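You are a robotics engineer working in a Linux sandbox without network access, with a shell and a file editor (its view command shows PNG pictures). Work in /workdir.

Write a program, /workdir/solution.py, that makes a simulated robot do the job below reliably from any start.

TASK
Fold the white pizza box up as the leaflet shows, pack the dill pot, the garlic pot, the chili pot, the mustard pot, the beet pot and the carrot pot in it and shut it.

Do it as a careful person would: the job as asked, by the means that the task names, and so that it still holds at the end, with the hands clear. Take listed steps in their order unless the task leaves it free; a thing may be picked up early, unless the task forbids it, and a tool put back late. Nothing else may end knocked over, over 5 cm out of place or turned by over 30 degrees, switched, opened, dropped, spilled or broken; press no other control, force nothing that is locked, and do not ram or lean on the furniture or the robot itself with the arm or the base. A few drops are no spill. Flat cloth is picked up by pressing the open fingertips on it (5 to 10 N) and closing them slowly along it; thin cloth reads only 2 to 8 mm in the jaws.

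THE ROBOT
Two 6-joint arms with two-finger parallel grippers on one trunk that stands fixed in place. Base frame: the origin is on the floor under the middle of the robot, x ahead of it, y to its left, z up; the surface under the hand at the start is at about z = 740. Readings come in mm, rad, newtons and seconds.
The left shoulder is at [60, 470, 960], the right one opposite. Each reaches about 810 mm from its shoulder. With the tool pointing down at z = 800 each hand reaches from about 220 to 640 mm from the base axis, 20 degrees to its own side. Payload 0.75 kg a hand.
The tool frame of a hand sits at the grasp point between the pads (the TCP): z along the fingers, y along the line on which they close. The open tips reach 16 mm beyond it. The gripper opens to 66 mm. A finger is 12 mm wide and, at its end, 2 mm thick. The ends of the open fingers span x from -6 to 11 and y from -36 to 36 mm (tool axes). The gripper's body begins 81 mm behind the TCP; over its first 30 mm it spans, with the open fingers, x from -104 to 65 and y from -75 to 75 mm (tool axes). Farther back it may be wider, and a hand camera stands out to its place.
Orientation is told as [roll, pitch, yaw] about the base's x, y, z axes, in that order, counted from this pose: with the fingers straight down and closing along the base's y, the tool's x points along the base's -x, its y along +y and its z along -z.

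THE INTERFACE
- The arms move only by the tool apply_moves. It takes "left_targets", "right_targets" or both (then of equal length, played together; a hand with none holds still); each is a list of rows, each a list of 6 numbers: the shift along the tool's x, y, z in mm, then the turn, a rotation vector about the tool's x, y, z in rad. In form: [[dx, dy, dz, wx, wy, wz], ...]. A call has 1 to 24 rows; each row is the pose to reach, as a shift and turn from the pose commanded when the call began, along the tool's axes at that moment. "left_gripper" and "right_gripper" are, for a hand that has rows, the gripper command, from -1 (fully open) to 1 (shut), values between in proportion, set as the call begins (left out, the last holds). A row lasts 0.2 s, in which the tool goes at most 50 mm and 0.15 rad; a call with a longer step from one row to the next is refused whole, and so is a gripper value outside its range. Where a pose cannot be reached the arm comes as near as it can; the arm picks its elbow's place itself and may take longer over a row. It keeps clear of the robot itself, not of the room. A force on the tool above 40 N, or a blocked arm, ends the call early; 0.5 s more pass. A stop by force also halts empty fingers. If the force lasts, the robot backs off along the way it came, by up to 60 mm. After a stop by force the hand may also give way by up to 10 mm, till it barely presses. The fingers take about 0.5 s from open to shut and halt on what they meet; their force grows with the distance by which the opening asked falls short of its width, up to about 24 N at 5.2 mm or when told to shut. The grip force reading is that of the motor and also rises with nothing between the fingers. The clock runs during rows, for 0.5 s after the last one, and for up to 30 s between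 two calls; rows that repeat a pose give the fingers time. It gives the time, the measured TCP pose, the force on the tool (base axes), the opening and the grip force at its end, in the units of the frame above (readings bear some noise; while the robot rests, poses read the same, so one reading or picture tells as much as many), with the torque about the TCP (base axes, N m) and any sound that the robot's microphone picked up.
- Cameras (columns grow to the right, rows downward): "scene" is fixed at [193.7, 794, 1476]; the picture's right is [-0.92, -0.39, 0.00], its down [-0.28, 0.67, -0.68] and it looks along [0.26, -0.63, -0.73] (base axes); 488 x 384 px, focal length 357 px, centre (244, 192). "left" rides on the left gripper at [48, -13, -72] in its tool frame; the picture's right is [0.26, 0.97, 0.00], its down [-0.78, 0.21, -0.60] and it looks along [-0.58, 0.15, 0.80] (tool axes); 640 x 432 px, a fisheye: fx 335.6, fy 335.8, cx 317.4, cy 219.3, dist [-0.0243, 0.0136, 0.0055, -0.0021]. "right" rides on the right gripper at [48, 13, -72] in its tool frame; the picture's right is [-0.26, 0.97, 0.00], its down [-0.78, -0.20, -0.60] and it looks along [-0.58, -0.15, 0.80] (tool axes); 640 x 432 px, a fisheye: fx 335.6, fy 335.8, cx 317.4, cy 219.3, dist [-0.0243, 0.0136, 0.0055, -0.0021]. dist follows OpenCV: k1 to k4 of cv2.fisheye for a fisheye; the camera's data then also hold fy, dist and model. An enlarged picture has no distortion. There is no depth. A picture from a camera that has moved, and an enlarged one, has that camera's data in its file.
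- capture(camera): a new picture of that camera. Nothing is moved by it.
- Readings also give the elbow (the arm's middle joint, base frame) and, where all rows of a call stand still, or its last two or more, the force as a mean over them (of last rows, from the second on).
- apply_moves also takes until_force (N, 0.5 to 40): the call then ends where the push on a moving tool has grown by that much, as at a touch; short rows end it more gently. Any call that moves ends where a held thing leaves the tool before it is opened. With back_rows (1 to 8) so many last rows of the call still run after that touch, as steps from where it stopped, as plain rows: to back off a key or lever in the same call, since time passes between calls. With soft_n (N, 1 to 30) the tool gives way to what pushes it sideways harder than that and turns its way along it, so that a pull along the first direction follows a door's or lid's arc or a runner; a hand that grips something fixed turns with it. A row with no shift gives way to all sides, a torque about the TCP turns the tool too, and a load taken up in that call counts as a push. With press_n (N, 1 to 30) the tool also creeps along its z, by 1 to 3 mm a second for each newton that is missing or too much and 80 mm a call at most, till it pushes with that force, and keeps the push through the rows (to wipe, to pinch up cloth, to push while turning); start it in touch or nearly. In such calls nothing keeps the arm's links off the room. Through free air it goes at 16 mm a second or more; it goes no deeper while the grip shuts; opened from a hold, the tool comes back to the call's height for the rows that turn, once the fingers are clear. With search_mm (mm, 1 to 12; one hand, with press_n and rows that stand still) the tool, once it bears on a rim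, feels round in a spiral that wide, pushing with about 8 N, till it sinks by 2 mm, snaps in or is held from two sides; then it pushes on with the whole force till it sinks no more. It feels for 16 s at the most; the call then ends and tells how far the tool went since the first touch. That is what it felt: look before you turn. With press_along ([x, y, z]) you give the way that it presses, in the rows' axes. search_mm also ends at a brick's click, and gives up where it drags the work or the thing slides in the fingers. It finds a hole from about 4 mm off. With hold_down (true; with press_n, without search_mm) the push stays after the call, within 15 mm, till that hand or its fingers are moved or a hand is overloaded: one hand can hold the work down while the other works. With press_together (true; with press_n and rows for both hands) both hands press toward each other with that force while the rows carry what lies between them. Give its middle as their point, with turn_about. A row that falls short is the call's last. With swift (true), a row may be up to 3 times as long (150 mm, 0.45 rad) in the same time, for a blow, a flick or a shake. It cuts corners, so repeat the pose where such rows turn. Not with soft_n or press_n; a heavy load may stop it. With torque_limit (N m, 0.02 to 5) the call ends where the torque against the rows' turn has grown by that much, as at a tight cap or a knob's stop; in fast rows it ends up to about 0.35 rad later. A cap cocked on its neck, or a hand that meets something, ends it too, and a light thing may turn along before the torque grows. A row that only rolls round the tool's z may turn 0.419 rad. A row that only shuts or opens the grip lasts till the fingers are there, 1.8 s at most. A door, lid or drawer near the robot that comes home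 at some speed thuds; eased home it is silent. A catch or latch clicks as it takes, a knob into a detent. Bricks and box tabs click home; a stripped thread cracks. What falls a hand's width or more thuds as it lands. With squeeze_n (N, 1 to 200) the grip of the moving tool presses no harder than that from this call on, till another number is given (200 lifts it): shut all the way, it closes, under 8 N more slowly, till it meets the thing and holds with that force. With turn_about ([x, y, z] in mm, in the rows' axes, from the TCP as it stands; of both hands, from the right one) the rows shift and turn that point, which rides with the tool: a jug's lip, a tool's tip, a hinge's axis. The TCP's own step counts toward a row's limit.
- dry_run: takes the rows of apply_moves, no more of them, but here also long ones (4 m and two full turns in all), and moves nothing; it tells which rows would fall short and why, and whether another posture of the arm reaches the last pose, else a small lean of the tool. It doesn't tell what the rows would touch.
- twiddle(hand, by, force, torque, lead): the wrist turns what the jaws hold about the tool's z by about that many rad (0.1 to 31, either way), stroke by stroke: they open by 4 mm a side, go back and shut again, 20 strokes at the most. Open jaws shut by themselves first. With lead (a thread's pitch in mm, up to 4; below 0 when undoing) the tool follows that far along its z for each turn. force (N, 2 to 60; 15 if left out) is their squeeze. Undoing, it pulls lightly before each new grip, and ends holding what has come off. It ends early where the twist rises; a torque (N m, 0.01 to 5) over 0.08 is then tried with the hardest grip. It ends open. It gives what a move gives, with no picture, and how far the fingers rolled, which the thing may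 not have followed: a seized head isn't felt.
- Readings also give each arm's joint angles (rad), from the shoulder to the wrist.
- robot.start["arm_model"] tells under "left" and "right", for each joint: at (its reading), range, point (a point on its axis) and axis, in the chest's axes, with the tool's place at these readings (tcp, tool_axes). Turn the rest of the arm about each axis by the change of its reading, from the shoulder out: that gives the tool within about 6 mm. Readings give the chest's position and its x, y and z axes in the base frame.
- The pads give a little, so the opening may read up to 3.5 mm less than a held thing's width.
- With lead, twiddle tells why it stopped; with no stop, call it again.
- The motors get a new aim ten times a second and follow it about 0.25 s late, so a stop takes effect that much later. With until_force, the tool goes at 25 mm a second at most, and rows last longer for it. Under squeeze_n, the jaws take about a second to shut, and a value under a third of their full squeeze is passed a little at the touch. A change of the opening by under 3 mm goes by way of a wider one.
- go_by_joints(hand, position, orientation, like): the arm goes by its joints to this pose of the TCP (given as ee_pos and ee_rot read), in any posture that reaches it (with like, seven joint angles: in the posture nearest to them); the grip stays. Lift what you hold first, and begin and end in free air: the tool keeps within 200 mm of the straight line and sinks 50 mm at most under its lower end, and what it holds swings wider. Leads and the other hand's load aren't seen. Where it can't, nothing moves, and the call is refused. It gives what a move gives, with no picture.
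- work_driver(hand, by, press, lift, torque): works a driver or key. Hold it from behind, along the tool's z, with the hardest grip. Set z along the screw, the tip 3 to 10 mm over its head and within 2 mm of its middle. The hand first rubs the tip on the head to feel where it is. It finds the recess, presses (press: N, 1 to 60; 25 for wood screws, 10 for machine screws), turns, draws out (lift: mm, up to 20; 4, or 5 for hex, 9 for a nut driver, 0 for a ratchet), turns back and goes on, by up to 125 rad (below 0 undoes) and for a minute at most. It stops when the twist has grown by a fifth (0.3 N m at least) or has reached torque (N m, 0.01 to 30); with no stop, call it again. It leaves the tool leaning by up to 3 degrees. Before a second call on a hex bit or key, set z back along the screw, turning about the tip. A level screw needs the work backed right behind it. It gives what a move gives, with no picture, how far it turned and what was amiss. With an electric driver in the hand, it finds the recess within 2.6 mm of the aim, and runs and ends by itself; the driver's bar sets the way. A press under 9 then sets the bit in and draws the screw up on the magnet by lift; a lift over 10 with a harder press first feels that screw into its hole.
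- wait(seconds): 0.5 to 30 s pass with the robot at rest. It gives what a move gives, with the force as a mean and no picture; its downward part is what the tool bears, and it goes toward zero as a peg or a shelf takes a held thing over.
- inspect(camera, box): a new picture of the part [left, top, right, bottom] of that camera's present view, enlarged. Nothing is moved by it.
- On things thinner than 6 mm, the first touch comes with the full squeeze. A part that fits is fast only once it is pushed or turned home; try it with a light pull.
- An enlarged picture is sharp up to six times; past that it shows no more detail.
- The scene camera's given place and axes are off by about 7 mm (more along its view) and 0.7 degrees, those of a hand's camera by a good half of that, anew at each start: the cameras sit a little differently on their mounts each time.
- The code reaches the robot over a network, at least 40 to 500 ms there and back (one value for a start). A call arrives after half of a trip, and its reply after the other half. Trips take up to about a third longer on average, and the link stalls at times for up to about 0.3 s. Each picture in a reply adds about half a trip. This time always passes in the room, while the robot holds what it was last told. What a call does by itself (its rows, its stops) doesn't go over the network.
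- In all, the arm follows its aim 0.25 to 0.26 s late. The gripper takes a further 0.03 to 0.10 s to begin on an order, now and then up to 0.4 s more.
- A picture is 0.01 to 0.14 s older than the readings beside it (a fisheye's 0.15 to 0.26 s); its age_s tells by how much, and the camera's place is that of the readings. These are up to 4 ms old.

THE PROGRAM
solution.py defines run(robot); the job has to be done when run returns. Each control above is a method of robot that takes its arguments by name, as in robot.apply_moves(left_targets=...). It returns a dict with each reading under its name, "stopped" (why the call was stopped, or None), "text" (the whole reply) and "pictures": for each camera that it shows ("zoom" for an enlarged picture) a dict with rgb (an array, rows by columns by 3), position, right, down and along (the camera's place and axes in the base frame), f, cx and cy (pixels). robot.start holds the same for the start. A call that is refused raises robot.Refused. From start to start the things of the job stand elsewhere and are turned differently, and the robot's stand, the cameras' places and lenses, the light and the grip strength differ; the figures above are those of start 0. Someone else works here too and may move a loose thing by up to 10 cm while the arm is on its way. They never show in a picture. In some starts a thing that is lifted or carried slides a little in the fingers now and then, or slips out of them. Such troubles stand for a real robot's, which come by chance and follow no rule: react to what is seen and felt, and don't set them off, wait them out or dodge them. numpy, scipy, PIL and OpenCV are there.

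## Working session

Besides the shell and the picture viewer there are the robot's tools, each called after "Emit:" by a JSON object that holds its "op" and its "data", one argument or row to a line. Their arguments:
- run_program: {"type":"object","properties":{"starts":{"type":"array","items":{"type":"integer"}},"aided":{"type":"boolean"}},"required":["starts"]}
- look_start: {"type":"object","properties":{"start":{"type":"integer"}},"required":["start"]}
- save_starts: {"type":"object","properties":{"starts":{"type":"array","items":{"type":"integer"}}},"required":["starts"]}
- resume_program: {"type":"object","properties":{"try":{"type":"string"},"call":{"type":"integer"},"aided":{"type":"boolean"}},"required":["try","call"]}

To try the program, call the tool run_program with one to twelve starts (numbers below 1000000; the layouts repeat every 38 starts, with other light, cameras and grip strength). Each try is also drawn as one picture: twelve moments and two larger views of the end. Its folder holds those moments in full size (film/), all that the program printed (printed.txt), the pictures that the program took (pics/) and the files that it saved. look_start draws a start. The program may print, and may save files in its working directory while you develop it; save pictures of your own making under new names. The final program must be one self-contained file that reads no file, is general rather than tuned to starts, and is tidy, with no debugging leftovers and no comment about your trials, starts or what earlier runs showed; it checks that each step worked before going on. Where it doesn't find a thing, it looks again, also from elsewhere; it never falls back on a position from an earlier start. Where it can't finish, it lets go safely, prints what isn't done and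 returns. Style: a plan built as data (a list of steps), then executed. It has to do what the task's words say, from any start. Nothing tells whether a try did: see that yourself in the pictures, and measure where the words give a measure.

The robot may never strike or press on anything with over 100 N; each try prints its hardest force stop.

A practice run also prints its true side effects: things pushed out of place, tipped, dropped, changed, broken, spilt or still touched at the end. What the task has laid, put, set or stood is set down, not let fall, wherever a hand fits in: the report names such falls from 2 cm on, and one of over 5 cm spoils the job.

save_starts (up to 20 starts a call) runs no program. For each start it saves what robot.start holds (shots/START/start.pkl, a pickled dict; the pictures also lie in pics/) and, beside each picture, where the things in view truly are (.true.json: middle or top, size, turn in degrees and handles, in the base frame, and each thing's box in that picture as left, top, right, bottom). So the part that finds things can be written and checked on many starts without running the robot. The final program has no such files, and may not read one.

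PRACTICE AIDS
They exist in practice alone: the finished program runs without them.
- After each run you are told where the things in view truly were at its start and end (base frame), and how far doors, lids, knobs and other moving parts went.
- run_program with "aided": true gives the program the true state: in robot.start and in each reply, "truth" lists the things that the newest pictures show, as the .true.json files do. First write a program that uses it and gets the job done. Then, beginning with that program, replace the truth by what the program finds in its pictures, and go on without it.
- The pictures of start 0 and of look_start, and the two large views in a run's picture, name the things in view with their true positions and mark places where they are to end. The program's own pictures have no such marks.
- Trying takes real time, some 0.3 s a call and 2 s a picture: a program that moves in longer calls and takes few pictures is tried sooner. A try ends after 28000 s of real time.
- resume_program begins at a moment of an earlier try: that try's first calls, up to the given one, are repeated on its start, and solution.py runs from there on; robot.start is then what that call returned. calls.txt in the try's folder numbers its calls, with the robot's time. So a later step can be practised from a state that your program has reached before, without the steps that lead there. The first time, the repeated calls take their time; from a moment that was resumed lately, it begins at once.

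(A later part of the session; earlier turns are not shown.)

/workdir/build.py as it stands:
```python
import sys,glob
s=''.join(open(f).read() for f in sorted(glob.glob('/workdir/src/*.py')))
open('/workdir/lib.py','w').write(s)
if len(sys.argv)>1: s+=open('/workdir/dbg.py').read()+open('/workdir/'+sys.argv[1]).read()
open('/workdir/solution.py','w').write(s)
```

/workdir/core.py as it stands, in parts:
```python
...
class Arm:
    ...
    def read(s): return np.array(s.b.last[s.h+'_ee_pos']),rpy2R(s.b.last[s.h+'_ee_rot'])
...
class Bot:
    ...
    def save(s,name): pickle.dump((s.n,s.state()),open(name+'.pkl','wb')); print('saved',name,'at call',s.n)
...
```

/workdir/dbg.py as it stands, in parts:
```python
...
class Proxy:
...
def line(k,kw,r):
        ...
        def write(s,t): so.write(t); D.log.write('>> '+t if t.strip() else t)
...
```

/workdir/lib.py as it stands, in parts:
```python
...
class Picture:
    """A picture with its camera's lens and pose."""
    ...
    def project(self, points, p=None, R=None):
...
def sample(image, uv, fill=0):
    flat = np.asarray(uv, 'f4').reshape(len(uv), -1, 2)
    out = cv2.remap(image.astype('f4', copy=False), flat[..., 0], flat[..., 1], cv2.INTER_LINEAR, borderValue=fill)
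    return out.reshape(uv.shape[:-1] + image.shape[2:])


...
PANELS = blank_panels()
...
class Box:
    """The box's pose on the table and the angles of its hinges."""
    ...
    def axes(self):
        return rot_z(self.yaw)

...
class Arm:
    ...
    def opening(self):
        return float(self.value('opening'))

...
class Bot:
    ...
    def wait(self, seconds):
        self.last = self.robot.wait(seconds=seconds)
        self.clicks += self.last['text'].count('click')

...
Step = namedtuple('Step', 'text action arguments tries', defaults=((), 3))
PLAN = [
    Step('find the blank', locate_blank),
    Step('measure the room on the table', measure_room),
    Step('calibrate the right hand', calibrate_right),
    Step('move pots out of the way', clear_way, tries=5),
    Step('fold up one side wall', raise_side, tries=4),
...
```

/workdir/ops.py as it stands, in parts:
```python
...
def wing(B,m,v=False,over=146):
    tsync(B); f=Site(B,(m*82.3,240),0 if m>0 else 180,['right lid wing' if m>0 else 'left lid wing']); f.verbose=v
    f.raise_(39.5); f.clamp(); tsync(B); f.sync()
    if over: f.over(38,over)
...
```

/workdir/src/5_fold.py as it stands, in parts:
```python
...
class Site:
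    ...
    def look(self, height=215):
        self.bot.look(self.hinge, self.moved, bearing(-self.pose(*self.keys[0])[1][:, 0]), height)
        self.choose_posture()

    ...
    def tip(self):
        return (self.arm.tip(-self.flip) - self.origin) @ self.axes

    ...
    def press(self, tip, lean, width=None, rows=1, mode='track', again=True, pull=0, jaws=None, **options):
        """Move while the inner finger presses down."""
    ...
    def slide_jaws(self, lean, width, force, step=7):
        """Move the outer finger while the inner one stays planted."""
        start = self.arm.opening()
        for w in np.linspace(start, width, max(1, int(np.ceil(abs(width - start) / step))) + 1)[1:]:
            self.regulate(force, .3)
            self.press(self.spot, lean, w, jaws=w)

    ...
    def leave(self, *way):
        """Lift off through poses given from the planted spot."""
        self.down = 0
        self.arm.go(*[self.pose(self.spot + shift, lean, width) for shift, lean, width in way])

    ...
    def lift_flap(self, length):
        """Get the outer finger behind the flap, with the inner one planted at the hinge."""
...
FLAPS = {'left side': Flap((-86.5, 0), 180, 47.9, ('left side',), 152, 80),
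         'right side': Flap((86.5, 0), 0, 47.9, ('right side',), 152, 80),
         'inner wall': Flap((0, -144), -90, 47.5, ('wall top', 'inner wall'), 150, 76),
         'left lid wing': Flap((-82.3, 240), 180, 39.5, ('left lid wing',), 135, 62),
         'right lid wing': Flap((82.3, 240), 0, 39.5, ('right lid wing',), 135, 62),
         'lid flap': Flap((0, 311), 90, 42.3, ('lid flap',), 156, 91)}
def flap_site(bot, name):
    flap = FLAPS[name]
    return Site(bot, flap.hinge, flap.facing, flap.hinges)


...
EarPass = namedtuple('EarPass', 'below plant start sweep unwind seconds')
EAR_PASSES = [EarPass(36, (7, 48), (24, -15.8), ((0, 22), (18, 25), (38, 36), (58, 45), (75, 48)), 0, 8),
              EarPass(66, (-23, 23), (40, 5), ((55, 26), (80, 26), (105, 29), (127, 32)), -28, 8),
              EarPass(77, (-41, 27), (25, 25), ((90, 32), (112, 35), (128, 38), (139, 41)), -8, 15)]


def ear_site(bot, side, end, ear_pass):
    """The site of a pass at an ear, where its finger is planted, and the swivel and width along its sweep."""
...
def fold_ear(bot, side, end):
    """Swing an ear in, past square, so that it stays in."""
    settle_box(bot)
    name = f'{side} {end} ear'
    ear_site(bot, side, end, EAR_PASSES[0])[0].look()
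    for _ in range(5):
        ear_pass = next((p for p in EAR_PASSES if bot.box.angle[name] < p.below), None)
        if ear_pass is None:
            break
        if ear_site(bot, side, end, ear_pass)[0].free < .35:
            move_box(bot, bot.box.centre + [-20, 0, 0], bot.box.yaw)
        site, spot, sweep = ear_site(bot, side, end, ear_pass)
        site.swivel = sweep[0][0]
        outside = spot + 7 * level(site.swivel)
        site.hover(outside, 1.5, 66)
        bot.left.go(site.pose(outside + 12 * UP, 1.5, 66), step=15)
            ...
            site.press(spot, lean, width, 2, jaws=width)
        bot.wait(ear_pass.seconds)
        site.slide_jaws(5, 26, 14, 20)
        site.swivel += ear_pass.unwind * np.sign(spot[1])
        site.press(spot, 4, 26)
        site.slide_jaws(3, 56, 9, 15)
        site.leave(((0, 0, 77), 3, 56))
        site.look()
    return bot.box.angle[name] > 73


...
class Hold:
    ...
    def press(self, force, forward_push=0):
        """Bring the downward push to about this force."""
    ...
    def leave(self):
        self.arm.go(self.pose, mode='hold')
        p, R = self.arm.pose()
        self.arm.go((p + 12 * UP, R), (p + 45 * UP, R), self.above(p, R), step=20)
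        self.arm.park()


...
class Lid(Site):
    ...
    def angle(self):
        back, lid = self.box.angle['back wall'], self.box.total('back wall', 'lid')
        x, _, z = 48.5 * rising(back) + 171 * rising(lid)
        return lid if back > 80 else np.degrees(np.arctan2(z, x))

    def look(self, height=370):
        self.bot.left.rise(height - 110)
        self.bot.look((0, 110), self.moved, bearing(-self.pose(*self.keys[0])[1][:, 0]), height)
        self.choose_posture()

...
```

```bash
cd /workdir; for d in runs/053_start*; do echo $d $(grep "^== " $d/log.txt | head -13 | awk '{printf "%s/%s ", $(NF-3), $NF}'); done; cat src/2_see.py; cat src/6_pots.py
```

```text
runs/053_start12 0/0 19/28 24/38 37/62 91/129 230/297 334/417 429/535 510/628 608/743 693/852 840/1038 893/1110
runs/053_start13 0/0 19/29 24/39 38/60 62/95 179/248 300/390 382/493 476/601 534/659 614/763 745/927 825/1034
runs/053_start17 0/0 19/23 23/31 39/59 63/84 215/274 357/430 439/530 530/629 617/721 704/822 890/1031 945/1099
runs/053_start2 0/0 19/29 24/39 40/64 64/89 180/218 298/350 412/478 506/576 575/639 661/737 767/861 834/949
runs/053_start22 0/0 19/24 23/30 39/53 63/80 204/251 344/407 430/506 552/636 611/695 697/793 816/926 869/995
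runs/053_start27 0/0 19/31 23/37 39/61 80/112 204/254 352/423 436/525 513/616 581/687 664/789 792/947 873/1050
runs/053_start30 0/0 19/28 23/34 41/61 65/88 188/235 302/369 386/464 505/595 593/688 677/781 798/919 847/986
runs/053_start31 0/0 19/26 23/33 40/59 64/89 189/247 310/405 403/530 496/638 553/703 639/813 764/987 817/1062
runs/053_start36 0/0 20/31 25/41 38/63 64/102 228/287 332/410 427/524 513/613 584/686 672/791 777/921 841/1001
runs/053_start5 0/0 19/26 23/33 39/59 92/114 239/280 383/433 500/561 654/726 726/799 807/896 915/1021 968/1087
runs/053_start7 0/0 19/26 24/34 41/58 117/162 236/288 375/435 455/529 600/677 670/747 753/841 833/944 897/1017
runs/053_start8 0/0 19/30 23/37 36/55 80/105 231/279 394/451 477/553 565/646 634/721 717/820 826/954 916/1062

# ---------------------------------------------------------------------------------------------------------- pictures

class Picture:
    """A picture with its camera's lens and pose."""

    def __init__(self, data):
        self.rgb = data['rgb']
        self.p = np.array(data['position'], float)
        u, _, v = np.linalg.svd(np.c_[data['right'], data['down'], data['along']])
        self.R = u @ v
        self.f = vec(data['f'], data.get('fy', data['f']))
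        self.c = vec(data['cx'], data['cy']) - .5
        self.dist = data['dist'] if data.get('model') == 'fisheye' else None
        self.joints = None
        image = self.rgb.astype('f4')
        self.blue = cv2.GaussianBlur(image[..., 2], (0, 0), .7)
        soft = cv2.GaussianBlur(image, (0, 0), 1)
        pale = (soft[..., 2] > .6 * soft[..., 0]) & (soft.max(2) > 90)
        self.white = np.percentile(soft[..., 2][pale], 80) if pale.sum() > 200 else 180.0
        dark = cv2.morphologyEx((soft.max(2) < .42 * self.white).astype('u1'), cv2.MORPH_OPEN, np.ones((7, 7)))
        self.dark = cv2.dilate(dark, np.ones((7, 7))).astype('f4')

    def project(self, points, p=None, R=None):
        x = (points - (self.p if p is None else p)) @ (self.R if R is None else R)
        if self.dist is None:
            return self.c + self.f * x[..., :2] / np.maximum(x[..., 2:], 1)
        r = np.hypot(x[..., 0], x[..., 1]) + 1e-9
        t = np.arctan2(r, x[..., 2])
        return self.c + self.f * x[..., :2] * (t * np.polyval([*self.dist[::-1], 1], t * t) / r)[..., None]


def sample(image, uv, fill=0):
    flat = np.asarray(uv, 'f4').reshape(len(uv), -1, 2)
    out = cv2.remap(image.astype('f4', copy=False), flat[..., 0], flat[..., 1], cv2.INTER_LINEAR, borderValue=fill)
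    return out.reshape(uv.shape[:-1] + image.shape[2:])


def find_edges(pic, uv, outward, reach):
    """Where white card ends along each pixel's `outward` direction: offset, whether found, whether in view."""
    steps = np.arange(-reach - 2, reach + 2.1, .5)
    rays = uv[:, None] + outward[:, None] * steps[:, None]
    blue, hidden = sample(pic.blue, rays), sample(pic.dark, rays, 1) > .3
    drop = (blue[:, :-4] - blue[:, 4:]) / pic.white
    drop[hidden[:, 2:-2] | hidden[:, :-4] | hidden[:, 4:]] = 0
    before, mid, after = drop[:, :-2], drop[:, 1:-1], drop[:, 2:]
    peak = (mid >= before) & (mid > after) & (mid > .13) & (before > 0) & (after > 0)
    score = np.where(peak, np.minimum(mid, .3) / (1 + (steps[3:-3] / reach) ** 2), 0)
    at = np.arange(len(uv)), score.argmax(1)
    offset = steps[3:-3][at[1]] + .25 * (before[at] - after[at]) / np.minimum(before[at] - 2 * mid[at] + after[at], -1e-6)
    return offset, score.max(1) > 0, ~hidden[:, len(steps) // 2]


# The straight cut edges of the flat blank's right half.
FLAT_EDGES = [((0, -191.55), (30, -191.55)), ((34, -194.5), (61.5, -194.5)), ((65.5, -191.5), (80.7, -191.5)),
              ((80.7, -191.5), (83.6, -147)), ((89, -147.3), (122.5, -147.3)), ((122.5, -147), (132.5, -127)),
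              ((132.45, -127), (132.45, -88.2)), ((134.35, -88.2), (134.35, 88.2)), ((132.45, 88.2), (132.45, 122)),
              ((133.45, 122.5), (123.2, 142.8)), ((122.5, 144.4), (92, 144.45)), ((121.8, 188), (121.8, 290)),
              ((122.3, 291.1), (83.8, 306.2)), ((78.2, 310.4), (66.6, 349.3)), ((65.5, 353.3), (0, 353.3))]


def flat_outline():
    """Points on the flat blank's outline and their outward normals."""
    points, normals = [], []
    for a, b in FLAT_EDGES:
        a, b = vec(*a, 3), vec(*b, 3)
        t = (b - a) / norm(b - a)
        for point, m in product(np.linspace(a + 2.5 * t, b - 2.5 * t, max(2, int(norm(b - a) / 4))), (1, -1)):
            points.append(point * [m, 1, 1])
            normals.append(np.cross(t, UP) * [m, 1, 1])
    return np.array(points), np.array(normals)


def fit_flat(pic, box):
    """Match the flat blank's outline with the camera left free: model points, their pixels and normals, or None."""
    points, normals = flat_outline()
    p, R = p0, R0 = box.local(pic.p), box.axes().T @ pic.R
    prior = np.diag([1 / 12 ** 2] * 3 + [1 / .1 ** 2] * 3)
    for reach in (30, 20, 12, 6, 3, 3):
        uv = pic.project(points, p, R)
        outward = (pic.project(points + np.cross(normals, UP), p, R) - uv)[:, ::-1] * [1, -1]
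        outward *= (np.sign(((pic.project(points + normals, p, R) - uv) * outward).sum(1)) / norm(outward))[:, None]
        offset, found, seen = find_edges(pic, uv, outward, reach)
        model, pixels, outward = points[found], (uv + outward * offset[:, None])[found], outward[found]
        if found.sum() < 30:
            return None

        def errors(x):
            return ((pic.project(model, p + x[:3], rot(x[3:]) @ R) - pixels) * outward).sum(1)

        for _ in range(4):
            r = errors(np.zeros(6))
            J = np.array([(errors(e) - r) / e.max() for e in np.diag([.1] * 3 + [.001] * 3)]).T
            weight = .25 / (max(.5, reach / 6) ** 2 + r ** 2)
            moved = np.r_[p - p0, log_rot(R @ R0.T)]
            x = -np.linalg.solve(J.T @ (J * weight[:, None]) + prior, J.T @ (weight * r) + prior @ moved)
            p, R = p + x[:3], rot(x[3:]) @ R
    return (model, pixels, outward) if (abs(r) < 1).sum() > .55 * seen.sum() else None


# The outlines of the open fingertips in the left camera, about their usual pixels.
FINGERTIPS = [(vec(213, 141), np.array([[-48.1, -7.1], [1.7, -15.6], [-1.7, 15.6], [-20.7, 52.9]]), 1),
              (vec(419.5, 191), np.array([[44.7, 11.1], [6.3, -13.0], [-6.3, 13.0], [1.0, 52.4]]), -1)]


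def find_fingertips(pic, side):
    bright = cv2.GaussianBlur(pic.rgb.astype('f4').max(2), (0, 0), .7)
    contrast = np.log(bright + 20)

    def mirrored(uv):
        return uv if side == 'left' else uv * [-1, 1] + [2 * pic.c[0], 0]

    tips = []
    for usual, shape, turn in FINGERTIPS:
        points = np.concatenate([a + np.outer(np.linspace(.12, .88, 12), b - a) for a, b in zip(shape, shape[1:])])
        along = np.diff(shape, axis=0)
        outward = np.repeat(turn * along[:, ::-1] * [1, -1] / norm(along)[:, None], 12, axis=0)
        grid = usual + np.mgrid[-28:29, -28:29].reshape(2, -1, 1).transpose(1, 2, 0)
        outside, inside = (sample(contrast, mirrored(grid + points + k * outward)) for k in (2, -2))
        tip = grid[np.minimum(outside - inside, .7).mean(1).argmax(), 0]
        steps = np.arange(-5, 5.1, .5)
        for spread in (2, .8, .8):
            profile = sample(bright, mirrored((tip + points)[:, None] + outward[:, None] * steps[:, None]))
            rise = np.maximum(profile[:, 2:] - profile[:, :-2], 0) ** 2
            offset = rise @ steps[1:-1] / (rise.sum(1) + 1e-6)
            weight = np.minimum(rise.max(1) / 300, 1) / (1 + (offset / spread) ** 2)
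            tip = tip + np.linalg.solve(outward.T @ (outward * weight[:, None]) + 1e-3 * np.eye(2),
                                        outward.T @ (weight * offset))
        tips.append(mirrored(tip))
    return np.array(tips)


# -------------------------------------------------------------------------------------------------------------- pots

POT_RADIUS, POT_HEIGHT = 21, 25
PLACES_IN_BOX = [(x, y) for y in (37, -33) for x in (52, 0, -52)]


def in_box(box, p):
    return box.angle['front wall'] > 80 and abs(box.local(p)[:2]).max() < 75


def see_pots(bot, pic):
    seen = find_pots(pic, bot.box)
    bot.pots.update(seen)
    return seen


def survey_pots(bot):
    """Look over the table in front of the box until all six pots are found."""
    bot.left.park()
    bot.pots = {name: p for name, p in bot.pots.items() if in_box(bot.box, p)}
    bot.table_views = []
    for k, (x, y, heading) in enumerate(((430, -90, 20), (520, -20, 50), (360, -20, 80), (560, -230, 0),
                                         (330, -230, -30), (600, 100, 50))):
        if k > 1 and len(bot.pots) == len(POTS):
            break
        bot.table_views.append(bot.view(bot.right, vec(x, y, TABLE), heading, 360))
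        see_pots(bot, bot.table_views[-1])
    if len(bot.pots) < len(POTS):
        bot.right.park()
        for at, heading in product(((0, 0), (150, -100), (0, 250)), (0, -90)):
            if len(bot.pots) < len(POTS):
                bot.left.rise(250)
                see_pots(bot, bot.view(bot.left, bot.box.at(*at), heading, 380))
        bot.left.park()
    if len(bot.pots) < len(POTS):
        raise Trouble('not found: the ' + ', the '.join(name for name in POTS if name not in bot.pots))


def obstacles(bot, name):
    """What the fingers must keep clear of when they hold this pot, as circles (x, y, radius)."""
    box = bot.box
    out = [(*p[:2], POT_RADIUS) for other, p in bot.pots.items() if other != name]
    if box.angle['front wall'] > 80:
        for u, m in product(np.linspace(-88, 88, 17), (1, -1)):
            out += [(*box.at(m * 87, u)[:2], 9), (*box.at(u, m * 88)[:2], 9)]
    return np.array(out)


def best_grasp(side, at, tilt, spin, circles, headings=None):
    """The best heading for holding a pot that stands at `at`: its merit and the tool's pose."""
    if headings is None:
        ahead = bearing(at - SHOULDER[side])
        headings = ahead + (np.arange(-180, 180, 15) if tilt == 0 else np.arange(-60, 61, 15))
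    options = [(-1, None)]
    for heading in headings:
        R = tool(heading, tilt, spin)
        p = at + 10 * UP - R @ TIP
        free = min(room(side, p, R), room(side, p + 62 * UP, R) + .3)
        if free > .3:
            fingers = np.array([at - 15 * np.tan(np.radians(tilt)) * level(heading) + s * 30 * R[:, 1] for s in (1, -1)])
            clear = (norm(fingers[:, None, :2] - circles[:, :2]) - circles[:, 2]).min() - 8
            if clear > 1:
                options.append((min(free, 1) + min(clear, 16) / 8 - abs(inverse(side, p, R)[5]) / 6, (p, R)))
    return max(options, key=lambda option: option[0])


def plan_carry(bot, name, goals, arms, tilts=(0, 10, 20, 28, 36, 44), headings=None):
    """An arm, its tilt and spin, and the first of the goals to which it can take the pot; or None."""
    circles = obstacles(bot, name)
    for tilt, arm in product(tilts, arms):
        for spin in (0, 180)[:1 + (tilt > 0)]:
            if best_grasp(arm.side, bot.pots[name], tilt, spin, circles)[1]:
                for goal in goals:
                    put = best_grasp(arm.side, goal, tilt, spin, circles, headings)[1]
                    if put:
                        return arm, tilt, spin, goal, put
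    return None


def carry(bot, name, arm, tilt, spin, goal, put):
    """Pick a pot up and set it down at the goal."""
    (bot.left if arm is bot.right else bot.right).park()
    for _ in range(4):
        expected = bot.pots[name]
        take = best_grasp(arm.side, expected, tilt, spin, obstacles(bot, name))[1]
        if take is None:
            raise Trouble(f'the {name} has moved out of reach')
        p, R = take
        arm.rise(80)
        arm.swing(p + 80 * UP, R, width=60, squeeze_n=200)
        if name not in see_pots(bot, arm.picture()):
            del bot.pots[name]
            raise Trouble(f'the {name} is no longer there')
        if norm(bot.pots[name] - expected) < 14:
            break
    else:
        raise Trouble(f'the {name} does not stay put')
    p = p + bot.pots[name] - expected
    arm.to((p + 32 * UP, R), step=20, within=1.5, tries=2)
    arm.to((p, R), step=12, within=1.5, tries=2)
    arm.jaws(0, 5)
    if not 35 < arm.opening() < 46:
        raise Trouble(f'the {name} is not in the fingers')
    lift = (64 if in_box(bot.box, goal) or in_box(bot.box, expected) else 36) * UP
    try:
        arm.go((p + lift, R), step=15)
        if arm.opening() > 35:
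            arm.swing(put[0] + lift, put[1])
        if arm.opening() < 35:
            raise Trouble(f'the {name} slipped out')
    except Trouble:
        del bot.pots[name]
        if arm.opening() > 35:
            arm.swing(p + lift, R)
            arm.go((p, R), step=8)
        raise
    arm.to((put[0] + 7 * UP, put[1]), step=12, within=1.5, tries=2)
    arm.go(put, step=3)
    arm.jaws(54)
    arm.rise(85)
    bot.pots[name] = goal


def free_spots(bot, name, distance):
    """Bare spots on the table, at least `distance(points)` clear of the box and away from the other pots."""
    spots = np.array([(x, y, bot.box.centre[2]) for x in range(345, 556, 15) for y in range(-205, 120, 15)])
    others = np.array([p for other, p in bot.pots.items() if other != name])
    spots = spots[(distance(spots) > 0) & (norm(spots[:, None] - others).min(1) > 64)]
    return spots[is_bare(bot.table_views, spots)]


def outside(points, centre, yaw, front, back, half_width):
    """The distance of points from a rectangle in the frame of a box at this pose."""
    x, y, _ = ((points - centre) @ rot_z(yaw)).T
    return np.hypot(np.maximum(abs(x) - half_width, 0), np.maximum(np.maximum(front - y, y - back), 0))


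def clear_way(bot):
    """Move the pots that stand where the blank is going to be folded."""
    box = bot.box
    goal, yaw = work_pose(bot)

    def distance(points):
        return np.min([outside(points, box.centre + u * (goal - box.centre), box.yaw + u * (yaw - box.yaw),
                               -195, 353, 134) for u in np.linspace(0, 1, 6)], 0) - POT_RADIUS

    survey_pots(bot)
    for _ in range(2 * len(POTS)):
        todo = sorted((name for name, p in bot.pots.items() if distance(p[None])[0] < 24), key=lambda n: bot.pots[n][1])
        if not todo:
            break
        for name in todo:
            spots = free_spots(bot, name, lambda points: distance(points) - 32)
            plan = plan_carry(bot, name, sorted(spots, key=lambda p: norm(p - SHOULDER['left'])), (bot.right, bot.left))
            if plan:
                carry(bot, name, *plan)
                break
        else:
            break
    bot.right.park()
    return all(distance(p[None])[0] > 0 for p in bot.pots.values())


def pack_one(bot):
    """Put one more pot into the box, or else bring one to where the left hand reaches it."""
    box = bot.box
    todo = sorted((n for n, p in bot.pots.items() if not in_box(box, p)), key=lambda n: norm(bot.pots[n] - SHOULDER['left']))
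    packed = [p for p in bot.pots.values() if in_box(box, p)]
    places = [box.at(x, y, 3) for x, y in PLACES_IN_BOX + list(product(range(-58, 59, 6), range(-36, 41, 6)))]
    places = [p for p in places if all(norm(p - other) > 2 * POT_RADIUS + 4 for other in packed)]
    for name in todo:
        plan = plan_carry(bot, name, places[:12], (bot.left,), (0, 10), box.yaw + vec(0, 180))
        if plan:
            carry(bot, name, *plan)
            see_pots(bot, bot.look(height=260))
            return
    for name in todo:
        spots = free_spots(bot, name, lambda points: outside(points, box.centre, box.yaw, -94, 330, 90) - 62)
        spots = [p for p in sorted(spots, key=lambda p: norm(p - SHOULDER['right'])) if norm((p - SHOULDER['left'])[:2]) < 578]
        plan = plan_carry(bot, name, spots, (bot.right, bot.left))
        if plan:
            carry(bot, name, *plan)
            return
    raise Trouble('no pot can be brought to the box')


def pack_pots(bot):
    settle_box(bot, 300, 165)
    survey_pots(bot)
    for _ in range(3 * len(POTS)):
        if all(in_box(bot.box, p) for p in bot.pots.values()):
            break
        pack_one(bot)
    bot.right.park()
    seen = {}
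    for heading in (0, 90, -90):
        if len(seen) < len(POTS):
            seen.update({n: p for n, p in see_pots(bot, bot.look(heading=heading, height=260)).items() if in_box(bot.box, p)})
    return len(seen) == len(POTS)
```

```bash
cd /workdir; python - <<'E'
import re
s=open('src/5_fold.py').read()
s=s.replace("""              EarPass(77, (-41, 27), (25, 25), ((90, 32), (112, 35), (128, 38), (139, 41)), -8, 15)]
""","""              EarPass(77, (-41, 27), (25, 25), ((90, 32), (112, 35), (128, 38), (139, 41)), -8, 15)]
# The back ears have to stay square, or the back wall jams under them.
SQUARE_PASS = EarPass(86, (-45, 16), (20, 22), ((90, 24), (112, 25), (130, 28), (143, 33), (150, 38)), 0, 15)
""")
s=s.replace("""        ear_pass = next((p for p in EAR_PASSES if bot.box.angle[name] < p.below), None)
""","""        ear_pass = next((p for p in passes if bot.box.angle[name] < p.below), None)
""")
s=s.replace("""    name = f'{side} {end} ear'
    ear_site""","""    name, passes = f'{side} {end} ear', EAR_PASSES if end == 'front' else EAR_PASSES[:2] + [SQUARE_PASS]
    ear_site""")
s=s.replace("    return bot.box.angle[name] > 73\n","    return bot.box.angle[name] > passes[-1].below - 4\n")
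s=s.replace("""        start = self.arm.opening()
        for w in""","""        start = self.arm.opening()
        if abs(width - start) < 3.2:  # the gripper would go there by way of a wider opening
            return
        for w in""")
open('src/5_fold.py','w').write(s)
E
cat > exp.py <<'E'
TRUTH=True
def creep(bot):
    site=flap_site(bot,'left side'); site.look(); site.lift_flap(47.9)
    site.press(site.spot,-2,squeeze_n=200)
    for T in (1,10,30,90,240):
        w=28-.819*site.tip()[0]
        site.slide_jaws(-2 if T==1 else 40,w,16); site.press(site.spot,40,turn=.08)
        for k in range(max(1,T//30)): bot.wait(min(T,30))
        site.slide_jaws(40,66,9,12); site.press(site.spot,10); bot.wait(1); bot.wait(10); site.press(site.spot,40)
    site.leave(((0,0,60),10,66)); site.look(); bot.wait(30); bot.wait(30)
    return True
def vary(S):
    global PLAN
    for n in ('left lid wing','right lid wing'): FLAPS[n]=FLAPS[n]._replace(stands=88,bend=152)
    if S==2: PLAN=PLAN[:2]+[Step('creep',creep,(),1)]
    if S==13: PLAN=PLAN[:2]+[Step('w',raise_lid_flap,('right lid wing',),1),Step('w',raise_lid_flap,('left lid wing',),1)]
    if S==30: PLAN=PLAN[:2]+[PLAN[4],Step('e',lambda bot: fold_ear(bot,'right' if 'right side' in bot.finished else 'left','back'),(),1)]
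E
python build.py exp.py
```

```text
(no output)
```

Emit:
{"op": "run_program", "data": {
  "starts": [2,13,30],
  "aided": true
}}

```text
start 2: the program ran to its end; ended at 707 s after 167 calls; force stops 0; side effects: none; picture: runs/054_start2/film.png
truly, at the start (base frame, mm): white pizza box middle [450.0, 200.0, 741.0], turned 12.0 degrees; dill pot middle [543.0, -179.0, 752.0], turned -167.0 degrees; white pizza box inside top [450.0, 202.0, 743.0], turned 12.0 degrees; garlic pot middle [303.0, -129.0, 752.0], turned -79.0 degrees; chili pot middle [376.0, -115.0, 752.0], turned -143.0 degrees; mustard pot middle [559.0, -22.0, 752.0], turned 11.0 degrees; beet pot middle [467.0, -102.0, 752.0], turned -42.0 degrees; carrot pot middle [664.0, -156.0, 752.0], turned -134.0 degrees; wiper cage middle [390.0, -240.0, 768.0], turned -70.0 degrees; white pizza box left side middle [342.0, 176.0, 741.0], turned to 0.0 degrees (shut 90.0, open 0.0); white pizza box left front ear middle [367.0, 62.0, 741.0], turned to -0.0 degrees (shut 90.0, open 0.0); cone sieve middle [380.0, -365.0, 769.0], turned -90.0 degrees; white pizza box left back ear middle [318.0, 289.0, 741.0], turned to 0.0 degrees (shut 90.0, open 0.0); white pizza box front wall middle [475.0, 87.0, 741.0], turned to -0.0 degrees (shut 90.0, open 0.0); white pizza box wall top middle [481.0, 60.0, 741.0], turned to -0.0 degrees (shut 90.0, open 0.0); white pizza box inner wall middle [487.0, 34.0, 741.0], turned to 0.0 degrees (shut 90.0, open 0.0)
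truly, at the end (base frame, mm): white pizza box middle [465.0, 195.0, 741.0], turned 13.0 degrees; dill pot middle [543.0, -179.0, 752.0], turned -167.0 degrees; white pizza box inside top [464.0, 197.0, 743.0], turned 13.0 degrees; garlic pot middle [303.0, -129.0, 752.0], turned -79.0 degrees; chili pot middle [376.0, -115.0, 752.0], turned -143.0 degrees; mustard pot middle [559.0, -22.0, 752.0], turned 11.0 degrees; beet pot middle [467.0, -102.0, 752.0], turned -42.0 degrees; carrot pot middle [664.0, -156.0, 752.0], turned -134.0 degrees; cone sieve middle [380.0, -365.0, 769.0], turned -90.0 degrees; white pizza box left back ear middle [337.0, 284.0, 757.0], turned to 0.0 degrees (shut 90.0, open 0.0); wiper cage middle [390.0, -240.0, 768.0], turned -70.0 degrees; white pizza box left lid wing middle [316.0, 397.0, 742.0], turned to 0.2 degrees (shut 90.0, open 0.0); white pizza box back wall middle [439.0, 308.0, 742.0], turned to 0.1 degrees (shut 90.0, open 0.0); white pizza box left side middle [362.0, 172.0, 757.0], turned to 39.4 degrees (shut 90.0, open 0.0); white pizza box lid middle [415.0, 416.0, 742.0], turned to -0.1 degrees (shut 90.0, open 0.0); orange seal ring middle [350.0, -463.0, 744.0], turned -90.0 degrees
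truly, parts that move: white pizza box left side turns from 90 (shut) to 0 (open) degrees: 0 at the start, 0 to 96.1 on the way, 39.4 at the end; white pizza box left front ear turns from 90 (shut) to 0 (open) degrees: -0 at the start, -0 to -0 on the way, -0 at the end; white pizza box left back ear turns from 90 (shut) to 0 (open) degrees: 0 at the start, 0 to 0.1 on the way, 0 at the end; white pizza box front wall turns from 90 (shut) to 0 (open) degrees: -0 at the start, -0 to 0.5 on the way, 0.4 at the end; white pizza box wall top turns from 90 (shut) to 0 (open) degrees: -0 at the start, -0.1 to -0 on the way, -0.1 at the end; white pizza box inner wall turns from 90 (shut) to 0 (open) degrees: 0 at the start, -0.1 to 0 on the way, -0.1 at the end; white pizza box back wall turns from 90 (shut) to 0 (open) degrees: -0 at the start, -0 to 0.6 on the way, 0.1 at the end; white pizza box right side turns from 90 (shut) to 0 (open) degrees: 0 at the start, 0 to 0.1 on the way, 0 at the end
The box is folded, packed and shut.

start 13: the program ran to its end; ended at 77 s after 33 calls; force stops 0; side effects: none; picture: runs/054_start13/film.png
truly, at the start (base frame, mm): white pizza box middle [459.0, 187.0, 741.0], turned -32.0 degrees; dill pot middle [447.0, -111.0, 752.0], turned 32.0 degrees; white pizza box inside top [460.0, 188.0, 743.0], turned -32.0 degrees; garlic pot middle [283.0, -229.0, 752.0], turned -8.0 degrees; chili pot middle [379.0, -228.0, 752.0], turned -107.0 degrees; mustard pot middle [363.0, -114.0, 752.0], turned 88.0 degrees; beet pot middle [522.0, -53.0, 752.0], turned -152.0 degrees; carrot pot middle [537.0, -160.0, 752.0], turned -87.0 degrees; wiper cage middle [340.0, -390.0, 768.0], turned -70.0 degrees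; white pizza box left front ear middle [303.0, 145.0, 741.0], turned to -0.0 degrees (shut 90.0, open 0.0); white pizza box front wall middle [398.0, 88.0, 741.0], turned to -0.0 degrees (shut 90.0, open 0.0); white pizza box wall top middle [384.0, 65.0, 741.0], turned to -0.0 degrees (shut 90.0, open 0.0); white pizza box inner wall middle [370.0, 42.0, 741.0], turned to 0.0 degrees (shut 90.0, open 0.0); white pizza box left side middle [365.0, 245.0, 741.0], turned to 0.0 degrees (shut 90.0, open 0.0); white pizza box right front ear middle [491.0, 29.0, 741.0], turned to -0.0 degrees (shut 90.0, open 0.0); spouted bowl middle [499.0, -460.0, 773.0], turned -90.0 degrees
truly, at the end (base frame, mm): white pizza box middle [459.0, 187.0, 741.0], turned -32.0 degrees; dill pot middle [447.0, -111.0, 752.0], turned 32.0 degrees; white pizza box inside top [460.0, 188.0, 743.0], turned -32.0 degrees; garlic pot middle [283.0, -229.0, 752.0], turned -8.0 degrees; chili pot middle [379.0, -228.0, 752.0], turned -107.0 degrees; mustard pot middle [363.0, -114.0, 752.0], turned 88.0 degrees; beet pot middle [522.0, -53.0, 752.0], turned -152.0 degrees; carrot pot middle [537.0, -160.0, 752.0], turned -87.0 degrees; wiper cage middle [340.0, -390.0, 768.0], turned -70.0 degrees; white pizza box left side middle [365.0, 245.0, 741.0], turned to 0.0 degrees (shut 90.0, open 0.0); white pizza box left back ear middle [426.0, 343.0, 741.0], turned to 0.0 degrees (shut 90.0, open 0.0); cone sieve middle [330.0, -515.0, 769.0], turned -90.0 degrees; white pizza box left front ear middle [303.0, 145.0, 741.0], turned to -0.0 degrees (shut 90.0, open 0.0); spouted bowl middle [499.0, -460.0, 773.0], turned -90.0 degrees; white pizza box back wall middle [520.0, 285.0, 741.0],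 turned to -0.0 degrees (shut 90.0, open 0.0); white pizza box left lid wing middle [494.0, 435.0, 741.0], turned to 0.0 degrees (shut 90.0, open 0.0)
truly, parts that move: white pizza box left front ear turns from 90 (shut) to 0 (open) degrees: -0 at the start, -0 to -0 on the way, -0 at the end; white pizza box front wall turns from 90 (shut) to 0 (open) degrees: -0 at the start, -0 to -0 on the way, -0 at the end; white pizza box wall top turns from 90 (shut) to 0 (open) degrees: -0 at the start, -0 to -0 on the way, -0 at the end; white pizza box inner wall turns from 90 (shut) to 0 (open) degrees: 0 at the start, 0 to 0 on the way, 0 at the end; white pizza box left side turns from 90 (shut) to 0 (open) degrees: 0 at the start, 0 to 0 on the way, 0 at the end; white pizza box right front ear turns from 90 (shut) to 0 (open) degrees: -0 at the start, -0 to -0 on the way, -0 at the end; white pizza box left back ear turns from 90 (shut) to 0 (open) degrees: 0 at the start, 0 to 0 on the way, 0 at the end; white pizza box back wall turns from 90 (shut) to 0 (open) degrees: -0 at the start, -0 to -0 on the way, -0 at the end
Trouble (w): the left hand cannot reach there
Not done: w; w

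start 30: the program ran to its end; ended at 496 s after 340 calls; force stops 1, the hardest at 40 N; side effects: none; picture: runs/054_start30/film.png
truly, at the start (base frame, mm): white pizza box middle [517.0, 211.0, 741.0], turned -8.0 degrees; dill pot middle [480.0, -139.0, 752.0], turned 10.0 degrees; white pizza box inside top [517.0, 213.0, 743.0], turned -8.0 degrees; garlic pot middle [390.0, -114.0, 752.0], turned -172.0 degrees; chili pot middle [401.0, -9.0, 752.0], turned -90.0 degrees; mustard pot middle [503.0, -228.0, 752.0], turned -79.0 degrees; beet pot middle [627.0, -177.0, 752.0], turned 42.0 degrees; carrot pot middle [553.0, -79.0, 752.0], turned 49.0 degrees; wiper cage middle [390.0, -290.0, 768.0], turned -70.0 degrees; white pizza box left front ear middle [392.0, 110.0, 741.0], turned to -0.0 degrees (shut 90.0, open 0.0); white pizza box left side middle [407.0, 226.0, 741.0], turned to 0.0 degrees (shut 90.0, open 0.0); white pizza box wall top middle [498.0, 69.0, 741.0], turned to -0.0 degrees (shut 90.0, open 0.0); white pizza box front wall middle [502.0, 96.0, 741.0], turned to -0.0 degrees (shut 90.0, open 0.0); white pizza box inner wall middle [494.0, 43.0, 741.0], turned to 0.0 degrees (shut 90.0, open 0.0); cone sieve middle [380.0, -415.0, 769.0], turned -90.0 degrees; white pizza box left back ear middle [423.0, 340.0, 741.0], turned to 0.0 degrees (shut 90.0, open 0.0)
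truly, at the end (base frame, mm): white pizza box middle [407.0, 195.0, 742.0], turned -5.0 degrees; dill pot middle [480.0, -139.0, 752.0], turned 10.0 degrees; white pizza box inside top [407.0, 197.0, 743.0], turned -5.0 degrees; garlic pot middle [390.0, -114.0, 752.0], turned -172.0 degrees; chili pot middle [400.0, -17.0, 752.0], turned -89.0 degrees; mustard pot middle [503.0, -228.0, 752.0], turned -79.0 degrees; beet pot middle [627.0, -177.0, 752.0], turned 42.0 degrees; carrot pot middle [553.0, -79.0, 752.0], turned 49.0 degrees; white pizza box left back ear middle [350.0, 288.0, 770.0], turned to 89.5 degrees (shut 90.0, open 0.0); wiper cage middle [390.0, -290.0, 768.0], turned -70.0 degrees; cone sieve middle [380.0, -415.0, 769.0], turned -90.0 degrees; white pizza box left side middle [317.0, 202.0, 765.0], turned to 79.5 degrees (shut 90.0, open 0.0); white pizza box back wall middle [417.0, 310.0, 741.0], turned to -0.0 degrees (shut 90.0, open 0.0); white pizza box left lid wing middle [326.0, 432.0, 742.0], turned to 0.1 degrees (shut 90.0, open 0.0); white pizza box lid middle [426.0, 420.0, 741.0], turned to 0.0 degrees (shut 90.0, open 0.0); orange seal ring middle [350.0, -513.0, 744.0], turned -90.0 degrees
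truly, parts that move: white pizza box left front ear turns from 90 (shut) to 0 (open) degrees: -0 at the start, -19.9 to 0.5 on the way, -6.7 at the end; white pizza box left side turns from 90 (shut) to 0 (open) degrees: 0 at the start, 0 to 143.2 on the way, 79.5 at the end; white pizza box wall top turns from 90 (shut) to 0 (open) degrees: -0 at the start, -0 to -0 on the way, -0 at the end; white pizza box front wall turns from 90 (shut) to 0 (open) degrees: -0 at the start, -0 to 0.6 on the way, 0.5 at the end; white pizza box inner wall turns from 90 (shut) to 0 (open) degrees: 0 at the start, 0 to 0 on the way, -0 at the end; white pizza box left back ear turns from 90 (shut) to 0 (open) degrees: 0 at the start, -19.9 to 149.7 on the way, 89.5 at the end; white pizza box back wall turns from 90 (shut) to 0 (open) degrees: -0 at the start, -0.5 to 0.3 on the way, -0 at the end; white pizza box right side turns from 90 (shut) to 0 (open) degrees: 0 at the start, 0 to 0.5 on the way, 0.5 at the end
The box is folded, packed and shut.
```

```bash
cd /workdir; grep -n "wait\|TRACK" runs/054_start2/log.txt | cut -c1-120 | tail -42; tail -24 runs/054_start30/log.txt | cut -c1-130
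```

```text
27:27 TRACK 1 True [451.3 198.2] 12.1   0.0s
49:48 TRACK 1 True [451.3 198.2] 12.1 ls=8  0.0s
66:65 wait<stroke<lift_flap: A -5 -0 4 B 27 -0 35 ph 44 w 44/16 F 6 -1 21 | 52 | -4 -0 0  
74:73 TRACK 1 True [454.5 198.2] 12.1 ls=27  0.0s
85:84 wait<creep: A -9 -1 4 B 15 -1 24 ph 40 w 32/0 F 1 -2 22 | 96 | 2 -1 -0  
90:89 wait<creep: A -9 -1 3 B 56 -2 14 ph 10 w 66/0 F -4 6 7 | 50 | 2 -1 -0  
91:90 wait<creep: A -8 -2 3 B 57 -3 14 ph 10 w 66/0 F -3 3 7 | 50 | 3 -2 -1  
99:98 wait<creep: A -1 1 10 B 27 1 34 ph 41 w 37/10 F 2 1 11 | 49 | -6 2 0  
104:103 wait<creep: A -8 -2 3 B 57 -3 14 ph 10 w 66/0 F -2 3 4 | 47 | -7 1 0  
105:104 wait<creep: A -8 -3 3 B 57 -4 14 ph 10 w 66/0 F -1 1 4 | 47 | -7 1 0  
113:112 wait<creep: A -4 0 8 B 26 -0 33 ph 40 w 39/12 F 2 -1 12 | 46 | -8 4 0  
118:117 wait<creep: A -9 -5 3 B 56 -4 14 ph 10 w 66/0 F -4 2 6 | 44 | -8 3 0  
119:118 wait<creep: A -9 -5 3 B 56 -5 14 ph 10 w 66/0 F -3 3 4 | 44 | -8 3 0  
127:126 wait<creep: A -6 -1 4 B 19 -1 26 ph 41 w 34/0 F 2 -2 13 | 39 | -6 5 -0  
128:127 wait<creep: A -7 -1 4 B 19 -1 26 ph 41 w 34/0 F 1 -1 13 | 39 | -7 6 -0  
129:128 wait<creep: A -7 -1 4 B 19 -0 26 ph 41 w 34/0 F 1 -1 13 | 39 | -7 6 -0  
134:133 wait<creep: A -9 -3 3 B 56 -2 14 ph 10 w 66/0 F -2 4 5 | 39 | -8 5 -0  
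135:134 wait<creep: A -8 -4 3 B 57 -4 14 ph 10 w 66/0 F -2 1 4 | 39 | -8 5 -0  
143:142 wait<creep: A -6 -1 4 B 19 -1 25 ph 41 w 33/0 F 3 -2 16 | 39 | -5 6 -1  
144:143 wait<creep: A -6 -1 4 B 19 -1 25 ph 41 w 33/0 F 2 -1 15 | 39 | -6 7 -1  
145:144 wait<creep: A -7 -1 4 B 18 -1 25 ph 41 w 33/0 F 1 -1 16 | 39 | -6 7 -1  
146:145 wait<creep: A -7 -0 4 B 18 -0 25 ph 40 w 33/0 F 2 -2 15 | 39 | -7 8 -1  
147:146 wait<creep: A -8 0 4 B 18 0 25 ph 40 w 33/0 F 2 -0 15 | 39 | -7 8 -1  
148:147 wait<creep: A -8 0 4 B 18 0 25 ph 40 w 33/0 F 1 -0 14 | 39 | -7 8 -1  
149:148 wait<creep: A -8 0 4 B 17 0 25 ph 40 w 33/0 F 0 -1 15 | 39 | -8 8 -0  
150:149 wait<creep: A -8 0 4 B 17 0 25 ph 40 w 33/0 F 1 -1 15 | 39 | -8 8 -0  
155:154 wait<creep: A -7 -3 3 B 58 -4 14 ph 10 w 66/0 F -1 3 8 | 39 | -6 6 -1  
156:155 wait<creep: A -7 -4 3 B 58 -4 14 ph 10 w 66/0 F -2 2 4 | 39 | -6 6 -1  
162:161 TRACK 1 True [457.9 198.5] 13.1 ls=39  0.0s
163:162 wait<creep: A -42 -39 128 B 24 -37 128 ph -0 w 66/0 F -1 0 0 | 39 | 0 0 0  
164:163 wait<creep: A -42 -39 129 B 24 -38 129 ph -0 w 66/0 F -0 1 -1 | 39 | 0 0 0  
319 press<fold_ear<<lambda>: A -39 -17 3 B -3 -25 5 ph 3 w 37/0 F 5 3 21 | 114 80 | 5 -0 -0  
320 press<fold_ear<<lambda>: A -39 -17 3 B -3 -25 6 ph 4 w 37/0 F 5 4 23 | 114 80 | 5 -0 -0  
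321 press<fold_ear<<lambda>: A -38 -18 3 B -11 -24 5 ph 4 w 28/0 F 7 4 22 | 134 80 | 6 -1 -0  
322 press<fold_ear<<lambda>: A -38 -17 3 B -11 -24 6 ph 5 w 28/0 F 6 5 21 | 133 79 | 6 -1 -0  
323 press<fold_ear<<lambda>: A -37 -18 3 B -18 -23 5 ph 6 w 20/0 F 6 4 20 | 147 79 | 7 -1 -1  
324 press<fold_ear<<lambda>: A -37 -18 3 B -19 -24 5 ph 6 w 19/0 F 7 5 22 | 145 79 | 7 -1 -1  
325 press<fold_ear<<lambda>: A -37 -18 3 B -23 -23 5 ph 6 w 15/11 F 7 5 21 | 150 80 | 7 -1 -0  
326 wait<fold_ear<<lambda>: A -39 -19 3 B -25 -24 5 ph 6 w 14/10 F 5 3 20 | 150 80 | 5 -2 0  
327 press<slide_jaws<fold_ear: A -43 -19 3 B -19 -27 6 ph 5 w 26/0 F -2 -3 7 | 134 80 | 1 -2 0  
328 press<fold_ear<<lambda>: A -43 -19 3 B -19 -27 5 ph 4 w 26/0 F -2 -5 8 | 134 80 | 1 -2 0  
329 press<slide_jaws<fold_ear: A -45 -18 3 B -11 -29 5 ph 3 w 36/1 F -3 -5 6 | 113 80 | -1 -0 0  
330 press<slide_jaws<fold_ear: A -47 -17 4 B -4 -31 6 ph 3 w 46/1 F -4 -4 8 | 97 80 | -3 1 1  
331 press<slide_jaws<fold_ear: A -48 -16 3 B 6 -33 6 ph 3 w 56/0 F -4 -4 7 | 90 80 | -3 1 0  
332 leave<fold_ear<<lambda>: A -44 -17 79 B 9 -34 82 ph 3 w 56/0 F -0 -0 -2 | 90 80 | -2 2 0  
333 swing<view<look: l 310 319 126 w 66/0 F 2 -3 -1 
334 jaws<picture<_p: l 310 319 126 w 66/0 F 2 -1 -2 
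335 TRACK 1 True [414.9 200.8] -4.8 ls=80 lfe=-7 lbe=90  0.0s
336 swing<park<let_go: R -419 -25 263 w 66/0 F -0 0 0 | 90 80 | 0 0 0  
337 swing<park<let_go: R -615 -42 262 w 66/0 F 1 -3 1 | 90 80 | 0 0 0  
338 let_go<run<run: A -8 29 131 B 57 23 131 ph -0 w 66/0 F 0 -0 -2 | 90 80 | 0 0 0  
339 let_go<run<run: A -8 30 180 B 58 24 180 ph 0 w 66/0 F -0 -1 -2 | 90 80 | 0 0 0  
340 swing<park<let_go: A -4 19 265 B 60 1 265 ph -0 w 66/0 F 1 -1 -2 | 90 80 | 0 0 0  
>> The box is folded, packed and shut.
END 340 t=496 real 343 ls=80 lfe=-7 lbe=90
```

```bash
cd /workdir; cat > v/samp.py <<'E'
import sys,pickle,json,numpy as np,cv2
sys.path.insert(0,'/workdir')
from PIL import Image
import lib
def load(run):
    out=[]
    with open(f'/workdir/runs/{run}/samples.pkl','rb') as f:
        while True:
            try: out.append(pickle.load(f))
            except EOFError: break
    return out
def pic(run,rec):
    n,side,p,R=rec
    d=json.load(open(f'/workdir/runs/{run}/pics/{n:03d}_{side}.json'))
    d['rgb']=np.array(Image.open(f'/workdir/runs/{run}/pics/{n:03d}_{side}.png').convert('RGB'))
    P=lib.Picture(d); P.p,P.R=p,R; return P
E
python - <<'E'
import sys; sys.path.insert(0,'v')
from samp import *
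S=load('053_start2')
for i,r in enumerate(S):
    if r['kind']=='track' and 'lid' in r['step']: print(i,r['step'],r['pics'][0][0],r['moved'],{k:round(v) for k,v in r['truth'][2].items() if 'lid' in k})
E
ls runs/053_start2/pics | head; cat runs/053_start2/pics/$(ls runs/053_start2/pics | grep json | tail -1)
```

```text
50 fold up the right lid wing 942 ('left side', 'right side') {'lid': 0, 'lid flap': 0, 'left lid wing': 0, 'right lid wing': 0}
51 fold up the right lid wing 946 ('right lid wing',) {'lid': 0, 'lid flap': 0, 'left lid wing': 0, 'right lid wing': 0}
52 fold up the right lid wing 970 ('right lid wing',) {'lid': 0, 'lid flap': 0, 'left lid wing': 0, 'right lid wing': 8}
53 fold up the right lid wing 995 ('right lid wing',) {'lid': 0, 'lid flap': 0, 'left lid wing': 0, 'right lid wing': 26}
54 fold up the right lid wing 1023 ('right lid wing',) {'lid': 0, 'lid flap': 0, 'left lid wing': 1, 'right lid wing': 72}
55 fold up the left lid wing 1033 ('left side', 'right side') {'lid': 0, 'lid flap': 0, 'left lid wing': 1, 'right lid wing': 72}
56 fold up the left lid wing 1037 ('left lid wing',) {'lid': 0, 'lid flap': 0, 'left lid wing': 1, 'right lid wing': 72}
57 fold up the left lid wing 1058 ('left lid wing',) {'lid': 0, 'lid flap': 0, 'left lid wing': 11, 'right lid wing': 72}
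58 fold up the left lid wing 1083 ('left lid wing',) {'lid': 0, 'lid flap': 0, 'left lid wing': 32, 'right lid wing': 72}
59 fold up the left lid wing 1111 ('left lid wing',) {'lid': 0, 'lid flap': 0, 'left lid wing': 74, 'right lid wing': 71}
60 fold up the lid flap 1122 ('left side', 'right side') {'lid': 0, 'lid flap': 0, 'left lid wing': 74, 'right lid wing': 71}
61 fold up the lid flap 1125 ('lid flap',) {'lid': 0, 'lid flap': 0, 'left lid wing': 74, 'right lid wing': 71}
62 fold up the lid flap 1150 ('lid flap',) {'lid': 0, 'lid flap': 24, 'left lid wing': 74, 'right lid wing': 71}
63 fold up the lid flap 1178 ('lid flap',) {'lid': 0, 'lid flap': 72, 'left lid wing': 74, 'right lid wing': 71}
64 fold up the lid flap 1202 ('lid flap',) {'lid': 0, 'lid flap': 94, 'left lid wing': 74, 'right lid wing': 71}
65 fold up the back wall and the lid 1212 ('left side', 'right side') {'lid': 0, 'lid flap': 94, 'left lid wing': 74, 'right lid wing': 71}
66 fold up the back wall and the lid 1215 ('lid flap',) {'lid': 0, 'lid flap': 94, 'left lid wing': 74, 'right lid wing': 71}
67 fold up the back wall and the lid 1219 ('back wall', 'lid') {'lid': 0, 'lid flap': 94, 'left lid wing': 74, 'right lid wing': 71}
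68 fold up the back wall and the lid 1244 ('back wall', 'lid') {'lid': 15, 'lid flap': 79, 'left lid wing': 74, 'right lid wing': 71}
69 fold up the back wall and the lid 1260 ('back wall', 'lid') {'lid': 19, 'lid flap': 89, 'left lid wing': 74, 'right lid wing': 71}
70 fold up the back wall and the lid 1264 ('front wall', 'wall top', 'inner wall', 'back wall', 'lid', 'lid flap', 'left side', 'left front ear', 'left back ear', 'left lid wing', 'right side', 'right front ear', 'right back ear', 'right lid wing') {'lid': 19, 'lid flap': 89, 'left lid wing': 74, 'right lid wing': 71}
71 fold up the back wall and the lid 1268 ('lid flap',) {'lid': 19, 'lid flap': 89, 'left lid wing': 74, 'right lid wing': 71}
72 fold up the back wall and the lid 1272 ('back wall', 'lid') {'lid': 19, 'lid flap': 89, 'left lid wing': 74, 'right lid wing': 71}
73 fold up the back wall and the lid 1294 ('back wall', 'lid') {'lid': 21, 'lid flap': 94, 'left lid wing': 74, 'right lid wing': 71}
74 fold up the back wall and the lid 1298 ('front wall', 'wall top', 'inner wall', 'back wall', 'lid', 'lid flap', 'left side', 'left front ear', 'left back ear', 'left lid wing', 'right side', 'right front ear', 'right back ear', 'right lid wing') {'lid': 21, 'lid flap': 94, 'left lid wing': 74, 'right lid wing': 71}
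75 fold up the back wall and the lid 1302 ('lid flap',) {'lid': 21, 'lid flap': 94, 'left lid wing': 74, 'right lid wing': 71}
76 fold up the back wall and the lid 1306 ('back wall', 'lid') {'lid': 21, 'lid flap': 94, 'left lid wing': 74, 'right lid wing': 71}
77 fold up the back wall and the lid 1332 ('back wall', 'lid') {'lid': 21, 'lid flap': 94, 'left lid wing': 74, 'right lid wing': 71}
000_left.json
000_left.png
000_right.json
000_right.png
000_scene.json
000_scene.png
003_left.json
003_left.png
007_left.json
007_left.png
{"position": [374.8, 156.6, 953.7], "right": [-0.1035, 0.9942, 0.0283], "down": [0.8034, 0.0667, 0.5917], "along": [0.5865, 0.084, -0.8056], "f": 335.6, "cx": 317.4, "cy": 219.3, "fy": 335.8, "dist": [-0.0243, 0.0136, 0.0055, -0.0021], "model": "fisheye", "age_s": 0.223}
```

```bash
cd /workdir; python build.py >/dev/null; python - <<'E'
import sys; sys.path.insert(0,'v')
from samp import *
S=load('053_start2'); outs=[]
for i,m in ((51,1),(56,-1)):
    r=S[i]; P=pic('053_start2',r['pics'][0]); b=lib.Box(*r['truth'])
    k=6; X,Y=np.meshgrid(np.arange(60,140,1/k),np.arange(320,120,-1/k))
    pts=b.centre+np.stack([m*X,Y,0*X+3],-1)@b.axes().T
    im=lib.sample(P.rgb,P.project(pts)).astype('u1').copy()
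    c=np.array(lib.PANELS['right lid wing'].corners)
    for x,y in c: cv2.circle(im,(int((x-60)*k),int((320-y)*k)),3,(255,0,0),-1)
    for y in range(130,320,10): cv2.line(im,(0,(320-y)*k),(8,(320-y)*k),(0,0,255),1)
    outs.append(im)
Image.fromarray(np.hstack(outs)).save('v/wing.png')
E
```

```text
Traceback (most recent call last):
  File "<stdin>", line 5, in <module>
  File "/workdir/v/samp.py", line 14, in pic
    d=json.load(open(f'/workdir/runs/{run}/pics/{n:03d}_{side}.json'))
                ~~~~^^^^^^^^^^^^^^^^^^^^^^^^^^^^^^^^^^^^^^^^^^^^^^^^^
FileNotFoundError: [Errno 2] No such file or directory: '/workdir/runs/053_start2/pics/946_left.json'
```

View /workdir/v/wing.png

```text
The path /workdir/v/wing.png does not exist. Please provide a valid path.
```

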